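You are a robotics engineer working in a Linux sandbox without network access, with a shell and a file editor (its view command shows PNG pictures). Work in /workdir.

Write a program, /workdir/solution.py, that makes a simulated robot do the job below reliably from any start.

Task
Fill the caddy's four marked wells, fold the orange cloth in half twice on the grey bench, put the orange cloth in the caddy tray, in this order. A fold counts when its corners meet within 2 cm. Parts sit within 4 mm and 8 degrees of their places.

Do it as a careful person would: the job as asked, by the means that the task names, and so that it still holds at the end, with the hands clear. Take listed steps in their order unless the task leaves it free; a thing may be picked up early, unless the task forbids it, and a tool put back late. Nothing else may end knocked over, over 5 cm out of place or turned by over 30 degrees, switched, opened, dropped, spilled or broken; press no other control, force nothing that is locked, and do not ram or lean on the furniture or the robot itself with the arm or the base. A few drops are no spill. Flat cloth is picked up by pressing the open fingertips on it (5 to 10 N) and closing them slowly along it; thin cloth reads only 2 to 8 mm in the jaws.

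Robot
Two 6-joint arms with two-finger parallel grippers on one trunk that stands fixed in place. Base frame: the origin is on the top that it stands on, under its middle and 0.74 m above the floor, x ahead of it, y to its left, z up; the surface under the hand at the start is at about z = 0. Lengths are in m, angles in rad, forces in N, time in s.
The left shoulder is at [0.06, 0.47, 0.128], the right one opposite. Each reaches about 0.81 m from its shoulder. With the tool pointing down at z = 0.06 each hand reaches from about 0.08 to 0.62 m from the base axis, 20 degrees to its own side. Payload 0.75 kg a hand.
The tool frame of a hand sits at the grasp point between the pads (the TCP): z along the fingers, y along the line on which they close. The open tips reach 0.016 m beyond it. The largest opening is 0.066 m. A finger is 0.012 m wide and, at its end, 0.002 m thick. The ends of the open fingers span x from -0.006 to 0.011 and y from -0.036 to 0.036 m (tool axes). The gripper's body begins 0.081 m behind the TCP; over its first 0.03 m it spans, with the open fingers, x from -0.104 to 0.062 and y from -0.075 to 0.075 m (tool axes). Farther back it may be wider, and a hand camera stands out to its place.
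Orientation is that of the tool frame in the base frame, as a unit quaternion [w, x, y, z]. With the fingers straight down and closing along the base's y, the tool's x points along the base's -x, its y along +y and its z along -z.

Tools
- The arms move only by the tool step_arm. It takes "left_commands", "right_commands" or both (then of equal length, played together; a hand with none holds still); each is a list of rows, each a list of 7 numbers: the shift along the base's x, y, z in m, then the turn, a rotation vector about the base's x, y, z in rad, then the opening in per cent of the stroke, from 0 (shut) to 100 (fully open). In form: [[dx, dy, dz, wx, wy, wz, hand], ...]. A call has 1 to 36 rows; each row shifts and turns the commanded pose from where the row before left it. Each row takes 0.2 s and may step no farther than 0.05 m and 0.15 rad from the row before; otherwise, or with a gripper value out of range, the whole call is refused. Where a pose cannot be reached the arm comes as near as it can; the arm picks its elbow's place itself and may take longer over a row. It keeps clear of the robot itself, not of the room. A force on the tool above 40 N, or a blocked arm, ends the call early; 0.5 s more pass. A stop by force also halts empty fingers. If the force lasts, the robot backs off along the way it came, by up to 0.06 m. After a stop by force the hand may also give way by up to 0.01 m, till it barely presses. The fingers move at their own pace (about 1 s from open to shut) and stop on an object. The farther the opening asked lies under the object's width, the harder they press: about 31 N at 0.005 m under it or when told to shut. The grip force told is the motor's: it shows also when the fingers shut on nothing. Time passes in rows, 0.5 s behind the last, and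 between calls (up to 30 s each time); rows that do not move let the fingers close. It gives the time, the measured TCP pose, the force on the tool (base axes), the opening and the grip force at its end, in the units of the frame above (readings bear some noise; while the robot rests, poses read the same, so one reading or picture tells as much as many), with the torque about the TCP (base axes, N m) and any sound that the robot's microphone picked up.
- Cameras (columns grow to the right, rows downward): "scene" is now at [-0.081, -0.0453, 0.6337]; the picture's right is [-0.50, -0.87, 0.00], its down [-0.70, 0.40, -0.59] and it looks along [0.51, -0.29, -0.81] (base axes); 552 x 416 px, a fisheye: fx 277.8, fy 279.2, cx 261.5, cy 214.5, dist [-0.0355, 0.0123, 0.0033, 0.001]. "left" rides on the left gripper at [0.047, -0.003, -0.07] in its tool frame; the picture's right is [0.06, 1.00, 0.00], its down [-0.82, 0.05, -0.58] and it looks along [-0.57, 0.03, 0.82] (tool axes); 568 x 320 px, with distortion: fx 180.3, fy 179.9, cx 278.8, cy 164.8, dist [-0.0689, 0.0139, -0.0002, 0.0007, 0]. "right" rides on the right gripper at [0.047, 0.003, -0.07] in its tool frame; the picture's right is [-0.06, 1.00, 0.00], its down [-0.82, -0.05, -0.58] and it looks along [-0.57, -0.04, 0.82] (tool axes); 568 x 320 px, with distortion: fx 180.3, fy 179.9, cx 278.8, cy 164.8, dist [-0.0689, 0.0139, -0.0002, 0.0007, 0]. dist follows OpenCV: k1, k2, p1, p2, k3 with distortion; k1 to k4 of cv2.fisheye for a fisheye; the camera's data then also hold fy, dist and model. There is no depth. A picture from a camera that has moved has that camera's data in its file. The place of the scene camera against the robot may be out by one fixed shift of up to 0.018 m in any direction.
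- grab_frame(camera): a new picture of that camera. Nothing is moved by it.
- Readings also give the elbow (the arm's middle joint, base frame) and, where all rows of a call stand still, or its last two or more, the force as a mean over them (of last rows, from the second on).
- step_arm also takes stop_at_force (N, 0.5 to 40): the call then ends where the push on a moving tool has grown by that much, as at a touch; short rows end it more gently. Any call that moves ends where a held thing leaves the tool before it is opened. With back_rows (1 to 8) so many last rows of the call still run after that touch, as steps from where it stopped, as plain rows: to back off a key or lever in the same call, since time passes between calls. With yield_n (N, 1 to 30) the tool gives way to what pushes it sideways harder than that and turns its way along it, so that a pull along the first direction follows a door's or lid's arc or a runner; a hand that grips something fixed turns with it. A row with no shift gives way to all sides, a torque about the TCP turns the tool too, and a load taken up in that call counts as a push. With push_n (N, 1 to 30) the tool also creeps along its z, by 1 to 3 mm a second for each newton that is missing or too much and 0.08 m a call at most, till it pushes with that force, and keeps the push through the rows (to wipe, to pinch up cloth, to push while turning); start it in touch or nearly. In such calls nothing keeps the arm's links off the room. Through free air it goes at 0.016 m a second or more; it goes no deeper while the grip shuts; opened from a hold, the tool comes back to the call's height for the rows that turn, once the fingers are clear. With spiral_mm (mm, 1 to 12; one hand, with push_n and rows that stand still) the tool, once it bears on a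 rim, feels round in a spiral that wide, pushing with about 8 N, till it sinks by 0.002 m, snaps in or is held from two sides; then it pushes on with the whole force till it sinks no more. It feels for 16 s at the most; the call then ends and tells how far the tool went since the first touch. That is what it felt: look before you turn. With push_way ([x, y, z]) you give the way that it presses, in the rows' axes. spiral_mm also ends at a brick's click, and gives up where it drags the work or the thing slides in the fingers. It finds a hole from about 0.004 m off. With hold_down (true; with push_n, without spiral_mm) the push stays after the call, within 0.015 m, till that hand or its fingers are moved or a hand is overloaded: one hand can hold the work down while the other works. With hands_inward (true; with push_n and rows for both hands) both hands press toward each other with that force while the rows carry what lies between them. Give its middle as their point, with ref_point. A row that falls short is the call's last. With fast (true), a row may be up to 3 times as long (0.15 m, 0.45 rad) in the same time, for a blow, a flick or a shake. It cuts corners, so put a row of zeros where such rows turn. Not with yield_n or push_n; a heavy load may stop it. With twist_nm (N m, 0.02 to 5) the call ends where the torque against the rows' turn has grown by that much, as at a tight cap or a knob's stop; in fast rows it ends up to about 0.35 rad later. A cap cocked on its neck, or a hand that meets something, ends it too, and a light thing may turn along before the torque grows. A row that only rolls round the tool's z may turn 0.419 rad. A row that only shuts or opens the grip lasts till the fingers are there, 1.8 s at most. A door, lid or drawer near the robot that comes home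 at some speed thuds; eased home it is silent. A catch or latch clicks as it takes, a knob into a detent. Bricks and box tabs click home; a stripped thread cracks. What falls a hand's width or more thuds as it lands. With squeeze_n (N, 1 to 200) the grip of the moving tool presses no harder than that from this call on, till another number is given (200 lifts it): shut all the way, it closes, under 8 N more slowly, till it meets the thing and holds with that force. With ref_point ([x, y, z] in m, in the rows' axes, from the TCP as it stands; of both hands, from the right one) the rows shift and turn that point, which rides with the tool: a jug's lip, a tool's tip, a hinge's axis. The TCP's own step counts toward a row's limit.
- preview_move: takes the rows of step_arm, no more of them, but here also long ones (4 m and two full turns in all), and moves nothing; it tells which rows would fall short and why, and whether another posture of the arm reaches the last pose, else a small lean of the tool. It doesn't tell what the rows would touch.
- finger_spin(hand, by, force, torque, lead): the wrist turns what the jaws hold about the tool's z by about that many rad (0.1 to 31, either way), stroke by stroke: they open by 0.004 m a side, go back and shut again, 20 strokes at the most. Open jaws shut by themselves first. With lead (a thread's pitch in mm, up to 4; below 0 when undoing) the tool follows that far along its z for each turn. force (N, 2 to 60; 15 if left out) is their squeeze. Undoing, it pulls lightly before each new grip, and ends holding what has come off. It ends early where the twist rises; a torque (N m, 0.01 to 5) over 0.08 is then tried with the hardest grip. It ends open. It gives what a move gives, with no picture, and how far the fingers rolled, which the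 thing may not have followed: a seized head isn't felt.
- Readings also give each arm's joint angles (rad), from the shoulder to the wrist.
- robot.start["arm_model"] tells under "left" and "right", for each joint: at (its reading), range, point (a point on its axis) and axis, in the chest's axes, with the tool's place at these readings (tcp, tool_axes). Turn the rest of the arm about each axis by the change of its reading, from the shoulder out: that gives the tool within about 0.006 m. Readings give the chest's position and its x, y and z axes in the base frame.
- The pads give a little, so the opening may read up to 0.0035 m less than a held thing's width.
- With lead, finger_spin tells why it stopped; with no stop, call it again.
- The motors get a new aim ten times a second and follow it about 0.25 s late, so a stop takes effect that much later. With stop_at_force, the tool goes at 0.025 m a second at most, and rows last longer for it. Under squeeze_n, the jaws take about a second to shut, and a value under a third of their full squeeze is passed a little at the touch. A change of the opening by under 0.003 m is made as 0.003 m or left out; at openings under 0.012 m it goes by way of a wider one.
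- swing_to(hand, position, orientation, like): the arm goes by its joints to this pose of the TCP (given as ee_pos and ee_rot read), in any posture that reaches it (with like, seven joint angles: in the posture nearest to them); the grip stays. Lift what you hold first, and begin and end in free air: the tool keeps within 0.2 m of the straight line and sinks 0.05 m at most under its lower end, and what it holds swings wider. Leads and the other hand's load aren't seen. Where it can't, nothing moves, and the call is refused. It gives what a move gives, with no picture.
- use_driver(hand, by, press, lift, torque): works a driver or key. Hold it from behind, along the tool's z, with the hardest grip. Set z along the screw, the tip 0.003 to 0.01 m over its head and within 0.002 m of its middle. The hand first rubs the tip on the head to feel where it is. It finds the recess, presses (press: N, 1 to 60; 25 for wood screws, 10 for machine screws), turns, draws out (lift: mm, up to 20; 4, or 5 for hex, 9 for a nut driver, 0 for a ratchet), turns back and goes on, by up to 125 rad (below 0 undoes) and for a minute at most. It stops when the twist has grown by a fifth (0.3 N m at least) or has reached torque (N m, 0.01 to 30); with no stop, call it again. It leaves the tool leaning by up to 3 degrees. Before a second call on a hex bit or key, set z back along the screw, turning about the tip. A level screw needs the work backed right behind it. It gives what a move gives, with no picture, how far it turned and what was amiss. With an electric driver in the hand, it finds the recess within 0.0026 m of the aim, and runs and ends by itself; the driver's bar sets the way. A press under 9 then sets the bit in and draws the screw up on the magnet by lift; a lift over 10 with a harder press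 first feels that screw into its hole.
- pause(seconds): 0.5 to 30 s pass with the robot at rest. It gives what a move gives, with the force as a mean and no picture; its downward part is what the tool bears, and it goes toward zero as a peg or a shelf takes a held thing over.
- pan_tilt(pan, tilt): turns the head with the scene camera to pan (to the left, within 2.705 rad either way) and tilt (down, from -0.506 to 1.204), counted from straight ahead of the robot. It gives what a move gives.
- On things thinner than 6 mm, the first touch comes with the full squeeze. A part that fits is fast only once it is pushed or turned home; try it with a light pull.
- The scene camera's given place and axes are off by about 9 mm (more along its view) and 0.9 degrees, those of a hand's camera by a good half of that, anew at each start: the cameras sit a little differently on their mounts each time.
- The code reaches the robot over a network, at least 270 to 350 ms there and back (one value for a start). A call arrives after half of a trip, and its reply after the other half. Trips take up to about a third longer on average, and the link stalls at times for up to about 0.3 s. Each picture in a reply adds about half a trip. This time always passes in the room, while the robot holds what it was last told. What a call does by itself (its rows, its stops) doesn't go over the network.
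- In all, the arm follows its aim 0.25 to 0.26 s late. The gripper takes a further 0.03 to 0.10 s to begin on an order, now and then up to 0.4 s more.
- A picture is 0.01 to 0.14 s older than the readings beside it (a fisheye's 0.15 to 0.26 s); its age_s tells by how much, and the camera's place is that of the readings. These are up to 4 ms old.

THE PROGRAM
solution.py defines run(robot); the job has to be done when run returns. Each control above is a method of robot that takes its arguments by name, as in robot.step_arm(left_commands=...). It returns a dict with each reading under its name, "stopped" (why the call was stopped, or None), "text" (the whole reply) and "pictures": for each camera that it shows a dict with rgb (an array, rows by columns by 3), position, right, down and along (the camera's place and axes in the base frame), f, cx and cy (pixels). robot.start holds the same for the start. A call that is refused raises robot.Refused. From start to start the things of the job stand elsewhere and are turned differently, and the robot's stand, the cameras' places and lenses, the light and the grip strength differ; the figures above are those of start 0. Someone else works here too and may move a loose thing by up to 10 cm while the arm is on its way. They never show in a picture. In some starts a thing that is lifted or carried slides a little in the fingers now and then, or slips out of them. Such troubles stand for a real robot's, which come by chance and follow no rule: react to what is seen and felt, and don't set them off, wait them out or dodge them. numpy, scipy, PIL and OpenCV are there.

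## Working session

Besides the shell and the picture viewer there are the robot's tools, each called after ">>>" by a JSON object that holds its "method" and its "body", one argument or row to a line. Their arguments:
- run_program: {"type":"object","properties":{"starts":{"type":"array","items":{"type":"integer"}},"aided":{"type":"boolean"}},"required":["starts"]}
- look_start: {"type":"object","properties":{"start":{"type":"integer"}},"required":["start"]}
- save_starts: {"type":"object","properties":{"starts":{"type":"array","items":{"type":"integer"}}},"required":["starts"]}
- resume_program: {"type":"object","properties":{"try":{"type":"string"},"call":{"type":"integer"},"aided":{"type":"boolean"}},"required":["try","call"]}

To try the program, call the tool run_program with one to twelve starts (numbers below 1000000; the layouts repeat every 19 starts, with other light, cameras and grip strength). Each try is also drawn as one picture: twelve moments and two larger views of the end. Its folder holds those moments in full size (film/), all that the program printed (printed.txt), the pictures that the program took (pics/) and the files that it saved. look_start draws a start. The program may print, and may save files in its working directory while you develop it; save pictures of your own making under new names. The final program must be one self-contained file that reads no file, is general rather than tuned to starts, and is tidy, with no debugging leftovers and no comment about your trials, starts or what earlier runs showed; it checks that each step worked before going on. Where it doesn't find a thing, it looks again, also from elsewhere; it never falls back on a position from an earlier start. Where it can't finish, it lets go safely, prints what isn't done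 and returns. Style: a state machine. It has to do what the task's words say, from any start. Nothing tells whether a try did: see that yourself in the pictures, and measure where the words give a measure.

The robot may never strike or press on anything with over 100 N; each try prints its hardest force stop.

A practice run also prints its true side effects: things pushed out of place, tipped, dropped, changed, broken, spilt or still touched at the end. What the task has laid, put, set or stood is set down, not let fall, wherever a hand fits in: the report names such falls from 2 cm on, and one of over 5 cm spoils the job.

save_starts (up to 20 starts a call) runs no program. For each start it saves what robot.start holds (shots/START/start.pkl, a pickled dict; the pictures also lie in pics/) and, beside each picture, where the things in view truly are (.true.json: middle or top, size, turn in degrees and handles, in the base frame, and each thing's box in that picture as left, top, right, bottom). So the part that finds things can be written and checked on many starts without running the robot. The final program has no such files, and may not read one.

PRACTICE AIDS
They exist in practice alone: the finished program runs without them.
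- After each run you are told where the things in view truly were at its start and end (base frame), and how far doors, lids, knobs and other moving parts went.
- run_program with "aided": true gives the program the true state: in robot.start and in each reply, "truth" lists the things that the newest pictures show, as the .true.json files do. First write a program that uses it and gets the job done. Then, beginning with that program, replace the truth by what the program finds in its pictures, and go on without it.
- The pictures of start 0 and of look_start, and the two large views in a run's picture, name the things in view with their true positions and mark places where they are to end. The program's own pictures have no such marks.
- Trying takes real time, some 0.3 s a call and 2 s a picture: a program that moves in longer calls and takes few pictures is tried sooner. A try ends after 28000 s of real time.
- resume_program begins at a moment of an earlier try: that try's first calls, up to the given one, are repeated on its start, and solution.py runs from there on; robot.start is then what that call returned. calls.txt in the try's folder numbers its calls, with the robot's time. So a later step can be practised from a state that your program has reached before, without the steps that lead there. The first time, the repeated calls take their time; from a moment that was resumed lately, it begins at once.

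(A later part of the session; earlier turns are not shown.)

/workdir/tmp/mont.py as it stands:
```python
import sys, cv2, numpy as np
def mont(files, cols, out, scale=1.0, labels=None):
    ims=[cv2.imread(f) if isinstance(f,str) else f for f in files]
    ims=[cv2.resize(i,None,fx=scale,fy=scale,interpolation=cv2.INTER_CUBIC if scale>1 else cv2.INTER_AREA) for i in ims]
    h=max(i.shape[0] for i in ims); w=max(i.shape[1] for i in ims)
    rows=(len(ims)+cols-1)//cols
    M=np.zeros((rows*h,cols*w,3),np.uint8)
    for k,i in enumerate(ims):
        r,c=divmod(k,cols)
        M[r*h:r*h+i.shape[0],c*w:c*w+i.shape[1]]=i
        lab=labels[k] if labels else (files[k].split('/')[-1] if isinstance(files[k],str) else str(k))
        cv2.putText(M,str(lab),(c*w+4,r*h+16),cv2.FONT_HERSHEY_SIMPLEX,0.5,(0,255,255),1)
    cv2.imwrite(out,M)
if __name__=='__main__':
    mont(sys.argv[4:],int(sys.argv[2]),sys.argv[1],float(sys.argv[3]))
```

```bash
cd /workdir; cut -c1-190 runs/009_start0/log.txt | sed -n '1,75p'; for s in 0 8 15; do echo; tail -n 5 runs/009_start$s/log.txt | cut -c1-200; done; grep -E "ALIGN|SETB|STATE" runs/009_start1/log.txt | sed -n '1,12p'
```

```text
#0 == STATE survey 0.0 None
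#1    move left [0.22 0.5  0.25] lag [1.2 1.6 7.8] [-0.7 -0.5  0.1] F [6.2, 0.4, 3.2] 0.066 0.1
#1    move right [ 0.25 -0.47  0.25] lag [0.9 0.3 2.3] [ 0.  -0.3 -0.1] F [6.2, 0.4, 4.1] 0.066 0.0
#3 survey spray bottle 0.9051588772783085 Pose(foot=array([ 0.3056, -0.1277,  0.    ]), axis=array([0., 0., 1.]))
#3 survey lens brush 0.7262632665461194 Pose(foot=array([ 0.1429, -0.0527, -0.    ]), axis=array([0., 0., 1.]))
#3 survey swab tube 0.9986740761372874 Pose(foot=array([ 0.4069, -0.0361, -0.    ]), axis=array([0., 0., 1.]))
#3 survey air duster 0.7577144910901331 Pose(foot=array([ 0.229 , -0.0568,  0.    ]), axis=array([0., 0., 1.]))
#3 == STATE choose_part 6.3 None
#3 plan air duster 0.35498369054007123
#3 == STATE approach_part 6.3 air duster
#4    move right [ 0.2289 -0.0538  0.1453] lag [-1.7 -3.2 -3.6] [-0.5  0.3 -0.3] F [-3.2, -9.0, -1.4] 0.066 0.0
#5 offsets [(array([-0.003 ,  0.0025,  0.0015]), np.float32(0.43822613)), (array([-0.003 ,  0.003 ,  0.0015]), np.float32(0.5132296))]
#5 see_part air duster 0.745406249094909 0.5950920245398773 Pose(foot=array([ 0.2378, -0.0537, -0.0006]), axis=array([-0.0339,  0.0021,  0.9994]))
#6    move right [ 0.2378 -0.0507  0.0997] lag [0.5 3.  4.5] [ 0.5 -0.1  0.3] F [1.1, 0.9, 4.6] 0.066 0.0
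#7 offsets [(array([-0.003 ,  0.0025,  0.0015]), np.float32(0.43822613)), (array([-0.003 ,  0.003 ,  0.0015]), np.float32(0.5132296)), (array([-0.003 ,  0.003 ,  0.0015]), np.float32(0.52345
#7 see_part air duster 0.7353602784138814 0.6329113924050633 Pose(foot=array([ 0.2363, -0.0542, -0.0002]), axis=array([-0.0301, -0.0004,  0.9995]))
#7 == STATE grip_part 14.6 air duster
#8    move right [ 0.2345 -0.0512  0.0601] lag [ 1.7 -0.5  0.4] [-0.1  0.4  0.2] F [1.1, 0.2, 3.8] 0.0561 0.1
#8    settle [array([-1.7,  0.5, -0.4])]
#9    move right [ 0.2328 -0.0507  0.0596] lag [ 3.5 -0.8 -0.1] [0.  0.2 0.1] F [0.4, 1.2, 3.3] 0.0561 0.1
#9    settle [array([-1.8,  0.3,  0.6])]
#10    move right [ 0.231  -0.0504  0.0602] lag [ 2.6 -1.1 -1.7] [-0.2  0.3  0.2] F [1.1, 2.1, 2.7] 0.0561 0.1
#10    settle [array([0.9, 0.3, 1.6])]
#11    grip right 0.04 0.1
#12    grip right 0.036 31.0
#12 == STATE carry_part 21.9 air duster
#13    move right [ 0.231  -0.0504  0.1102] lag [  0.5  -3.3 -17.9] [-1.5  1.4  0.1] F [0.9, 2.0, -7.8] 0.036 31.0
#14 see_held 0.75 [ 8.3 -0.  58.2] -> [ 8.4 -2.3 58. ] [ -5.5   2.1 -57. ]
#15    move right [ 0.256  -0.2396  0.1375] lag [0.5 5.1 4.5] [-0.6 -0.7  0.3] F [6.3, 6.8, -1.4] 0.036 30.9
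#15 == STATE align_part 26.9 air duster
#16 see_held 0.8 [ 8.4 -2.3 58. ] -> [ 8.7 -2.4 58. ] [ -5.7   2.2 -57. ]
#16 caddy search 0.34403147730937367
#16 see_caddy 115 [ 0.3709 -0.2848  0.0025] [-0.9  0.5]
#16 ALIGN 0 [-2.7  4.2 55.5] 0.4
#17    move right [ 0.2601 -0.2316  0.1088] lag [-0.5 -2.9  5.2] [ 0.4 -0.  -0.3] F [0.5, 0.6, 4.3] 0.036 31.7
#17    settle [array([  0.6,   2.5, -11.2])]
#18    move right [ 0.2606 -0.2291  0.0976] lag [ 0.7 -3.4  5.3] [ 0.3 -0.  -0.3] F [1.0, 0.2, 3.3] 0.036 31.1
#18    settle [array([-1.2,  0.6, -0.1])]
#19 see_held 0.75 [ 8.7 -2.4 58. ] -> [ 8.8 -2.3 58. ] [ -5.8   2.1 -57. ]
#19 see_caddy 112 [ 0.3699 -0.2844  0.0026] [-1.1  0.5]
#19 ALIGN 1 [-1.1 -2.1 16.1] 0.3
#19    settle [array([ -2.1,   0.6, -11.1])]
#20    move right [ 0.2585 -0.2285  0.0865] lag [ 1.3 -3.7  5.3] [ 0.4 -0.2 -0.5] F [0.8, -0.7, 3.4] 0.036 30.7
#20    settle [array([-0.8,  0.1, -0. ])]
#21    move right [ 0.2577 -0.2284  0.0865] lag [ 1.6 -3.4  4.9] [ 0.4 -0.2 -0.5] F [0.3, -0.5, 3.1] 0.036 31.2
#21    settle [array([-0.3, -0.3,  0.4])]
#22 see_held 0.79 [ 8.8 -2.3 58. ] -> [ 8.7 -2.2 58. ] [ -5.8   2.1 -57. ]
#22 see_caddy 100 [ 0.3698 -0.2844  0.0026] [-1.1  0.5]
#22 ALIGN 2 [-0.3  0.1  4.4] 0.4
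#22 == STATE seat_part 33.2 air duster
#22    settle [array([ 0.1,  0.3, -4.5])]
#23    move right [ 0.2578 -0.2282  0.082 ] lag [ 1.1 -3.7  5.4] [ 0.4 -0.2 -0.4] F [0.4, 0.5, 4.1] 0.036 31.2
#23    settle [array([ 0. , -0.5, -0.7])]
#23    settle [array([ 0.1, -0.5, -3.7])]
#24    move right [ 0.2579 -0.2287  0.0784] lag [ 0.5 -4.   5.6] [ 0.4 -0.2 -0.5] F [0.4, 0.4, 3.9] 0.036 30.8
#24    settle [array([ 0.6,  0.3, -0.3])]
#24    settle [array([ 0.6,  0.3, -4.3])]
#25    move right [ 0.2585 -0.2284  0.0741] lag [ 0.5 -3.6  5.3] [ 0.4 -0.2 -0.4] F [0.2, 0.5, 4.9] 0.036 30.9
#25    settle [array([ 0. , -0.4,  0.3])]
#25    settle [array([ 0.2, -0.5, -7.7])]
#26    move right [ 0.2587 -0.2289  0.0664] lag [ 0.1 -3.3  5.6] [ 0.4 -0.2 -0.4] F [1.0, 1.0, 3.9] 0.036 31.2
#26    settle [array([ 0.4, -0.3, -0.3])]
#26    settle [array([ 0.6, -0.4, -9.3])]
#27    move right [ 0.2593 -0.2293  0.0572] lag [ 0.  -2.5  6.1] [ 0.4 -0.2 -0.4] F [-1.8, 0.4, 9.1] 0.036 30.9
#27    settle [array([ 0.1, -0.8, -0.6])]
#27    settle [array([ 0.1, -0.8, -0.6])]
#28    grip right 0.048 0.0
#29    move right [ 0.2593 -0.2293  0.1372] lag [-0.9 -4.7 -4.7] [-0.5  0.4 -0.3] F [0.8, 0.4, -6.2] 0.048 0.0
#29 == STATE survey 42.4 air duster
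#30    move right [ 0.25 -0.47  0.25] lag [1.  0.9 2. ] [ 0.5  0.1 -0.3] F [1.0, 0.7, -4.7] 0.048 0.1
#32 survey spray bottle 0.9118453845547668 Pose(foot=array([ 0.3053, -0.1269,  0.    ]), axis=array([0., 0., 1.]))
#32 survey lens brush 0.6983900276778159 Pose(foot=array([ 0.1429, -0.0524, -0.    ]), axis=array([0., 0., 1.]))
#32 survey swab tube 1.0091007637193092 Pose(foot=array([ 0.4067, -0.0361, -0.    ]), axis=array([0., 0., 1.]))
#32 == STATE choose_part 46.8 air duster
#32 plan swab tube 1.873235020117884

#98    move right [ 0.2836 -0.3797  0.089 ] lag [ 0.3 -0.2 -0.4] [-0.2  0.3 -0.3] F [-0.3, -0.2, 3.7] 0.0325 31.2
#98    settle [array([-0.1,  0.4, -1.1])]
#99 see_held 0.74 [13.2 -1.6 53.4] -> [13.2 -1.5 53.4] [-10.4   1.5 -56.3]
#99 see_caddy 17 [ 0.3655 -0.289   0.0021] [-1.4  0. ]
#99 SETBACK the wells cannot be made out

#126    move right [ 0.4829 -0.2908  0.1095] lag [1.  0.4 0.3] [0.2 0.2 0.3] F [0.0, 0.4, 3.2] 0.0357 32.7
#126    settle [array([-1. , -0.7, -6.3])]
#127 see_held 0.81 [15.6 -0.7 58.5] -> [15.7 -0.7 58.5] [-12.9   0.7 -55.8]
#127 see_caddy 23 [ 0.3946 -0.2065 -0.0003] [1.5 1. ]
#127 SETBACK the wells cannot be made out

#14    move right [ 0.4864 -0.1566  0.1341] lag [ 2.4 -0.1  8.9] [ 0.6 -1.   0.1] F [0.8, -0.6, 2.7] 0.0326 31.9
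#14 == STATE align_part 24.8 spray bottle
#15 see_held 0.6 [14.3 -0.3 53.3] -> [14.4 -0.2 53.5] [-11.6   0.  -56.1]
#15 caddy search 0.1488074622527937
#15 SETBACK the caddy is not under the hand
#0 == STATE survey 0.0 None
#3 == STATE choose_part 5.6 None
#3 == STATE approach_part 5.6 spray bottle
#5 == STATE survey 11.0 spray bottle
#8 == STATE choose_part 17.6 spray bottle
#8 == STATE approach_part 17.6 spray bottle
#10 == STATE survey 22.8 spray bottle
#13 == STATE choose_part 29.3 spray bottle
#13 == STATE approach_part 29.3 spray bottle
#15 == STATE survey 34.4 spray bottle
#18 == STATE choose_part 40.5 spray bottle
#18 == STATE approach_part 40.5 spray bottle
```

```bash
cd /workdir; ls runs/009_start1/pics | head -5; grep see_part runs/009_start1/log.txt | head -3; python tmp/mont.py tmp/a.png 2 0.8 runs/009_start0/d0022.jpg runs/009_start0/d0099.jpg runs/009_start8/d0127.jpg runs/009_start15/d0015.jpg $(ls runs/009_start1/pics/*right.png | sed -n 2p) $(ls runs/009_start1/d*.jpg | tail -1) $(ls runs/009_start8/d*.jpg | sed -n '8p;12p')
```

```text
000_left.json
000_left.png
000_right.json
000_right.png
000_scene.json
#5 see_part spray bottle 0.45351163512336057 0.0 Pose(foot=array([ 0.5027, -0.0542,  0.    ]), axis=array([0., 0., 1.]))
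#10 see_part spray bottle 0.4072449893098768 0.0 Pose(foot=array([ 0.513 , -0.055 , -0.0066]), axis=array([-0.0747,  0.0429,  0.9963]))
#15 see_part spray bottle 0.44682762318672753 0.0 Pose(foot=array([ 0.5057, -0.0538,  0.    ]), axis=array([0., 0., 1.]))
```

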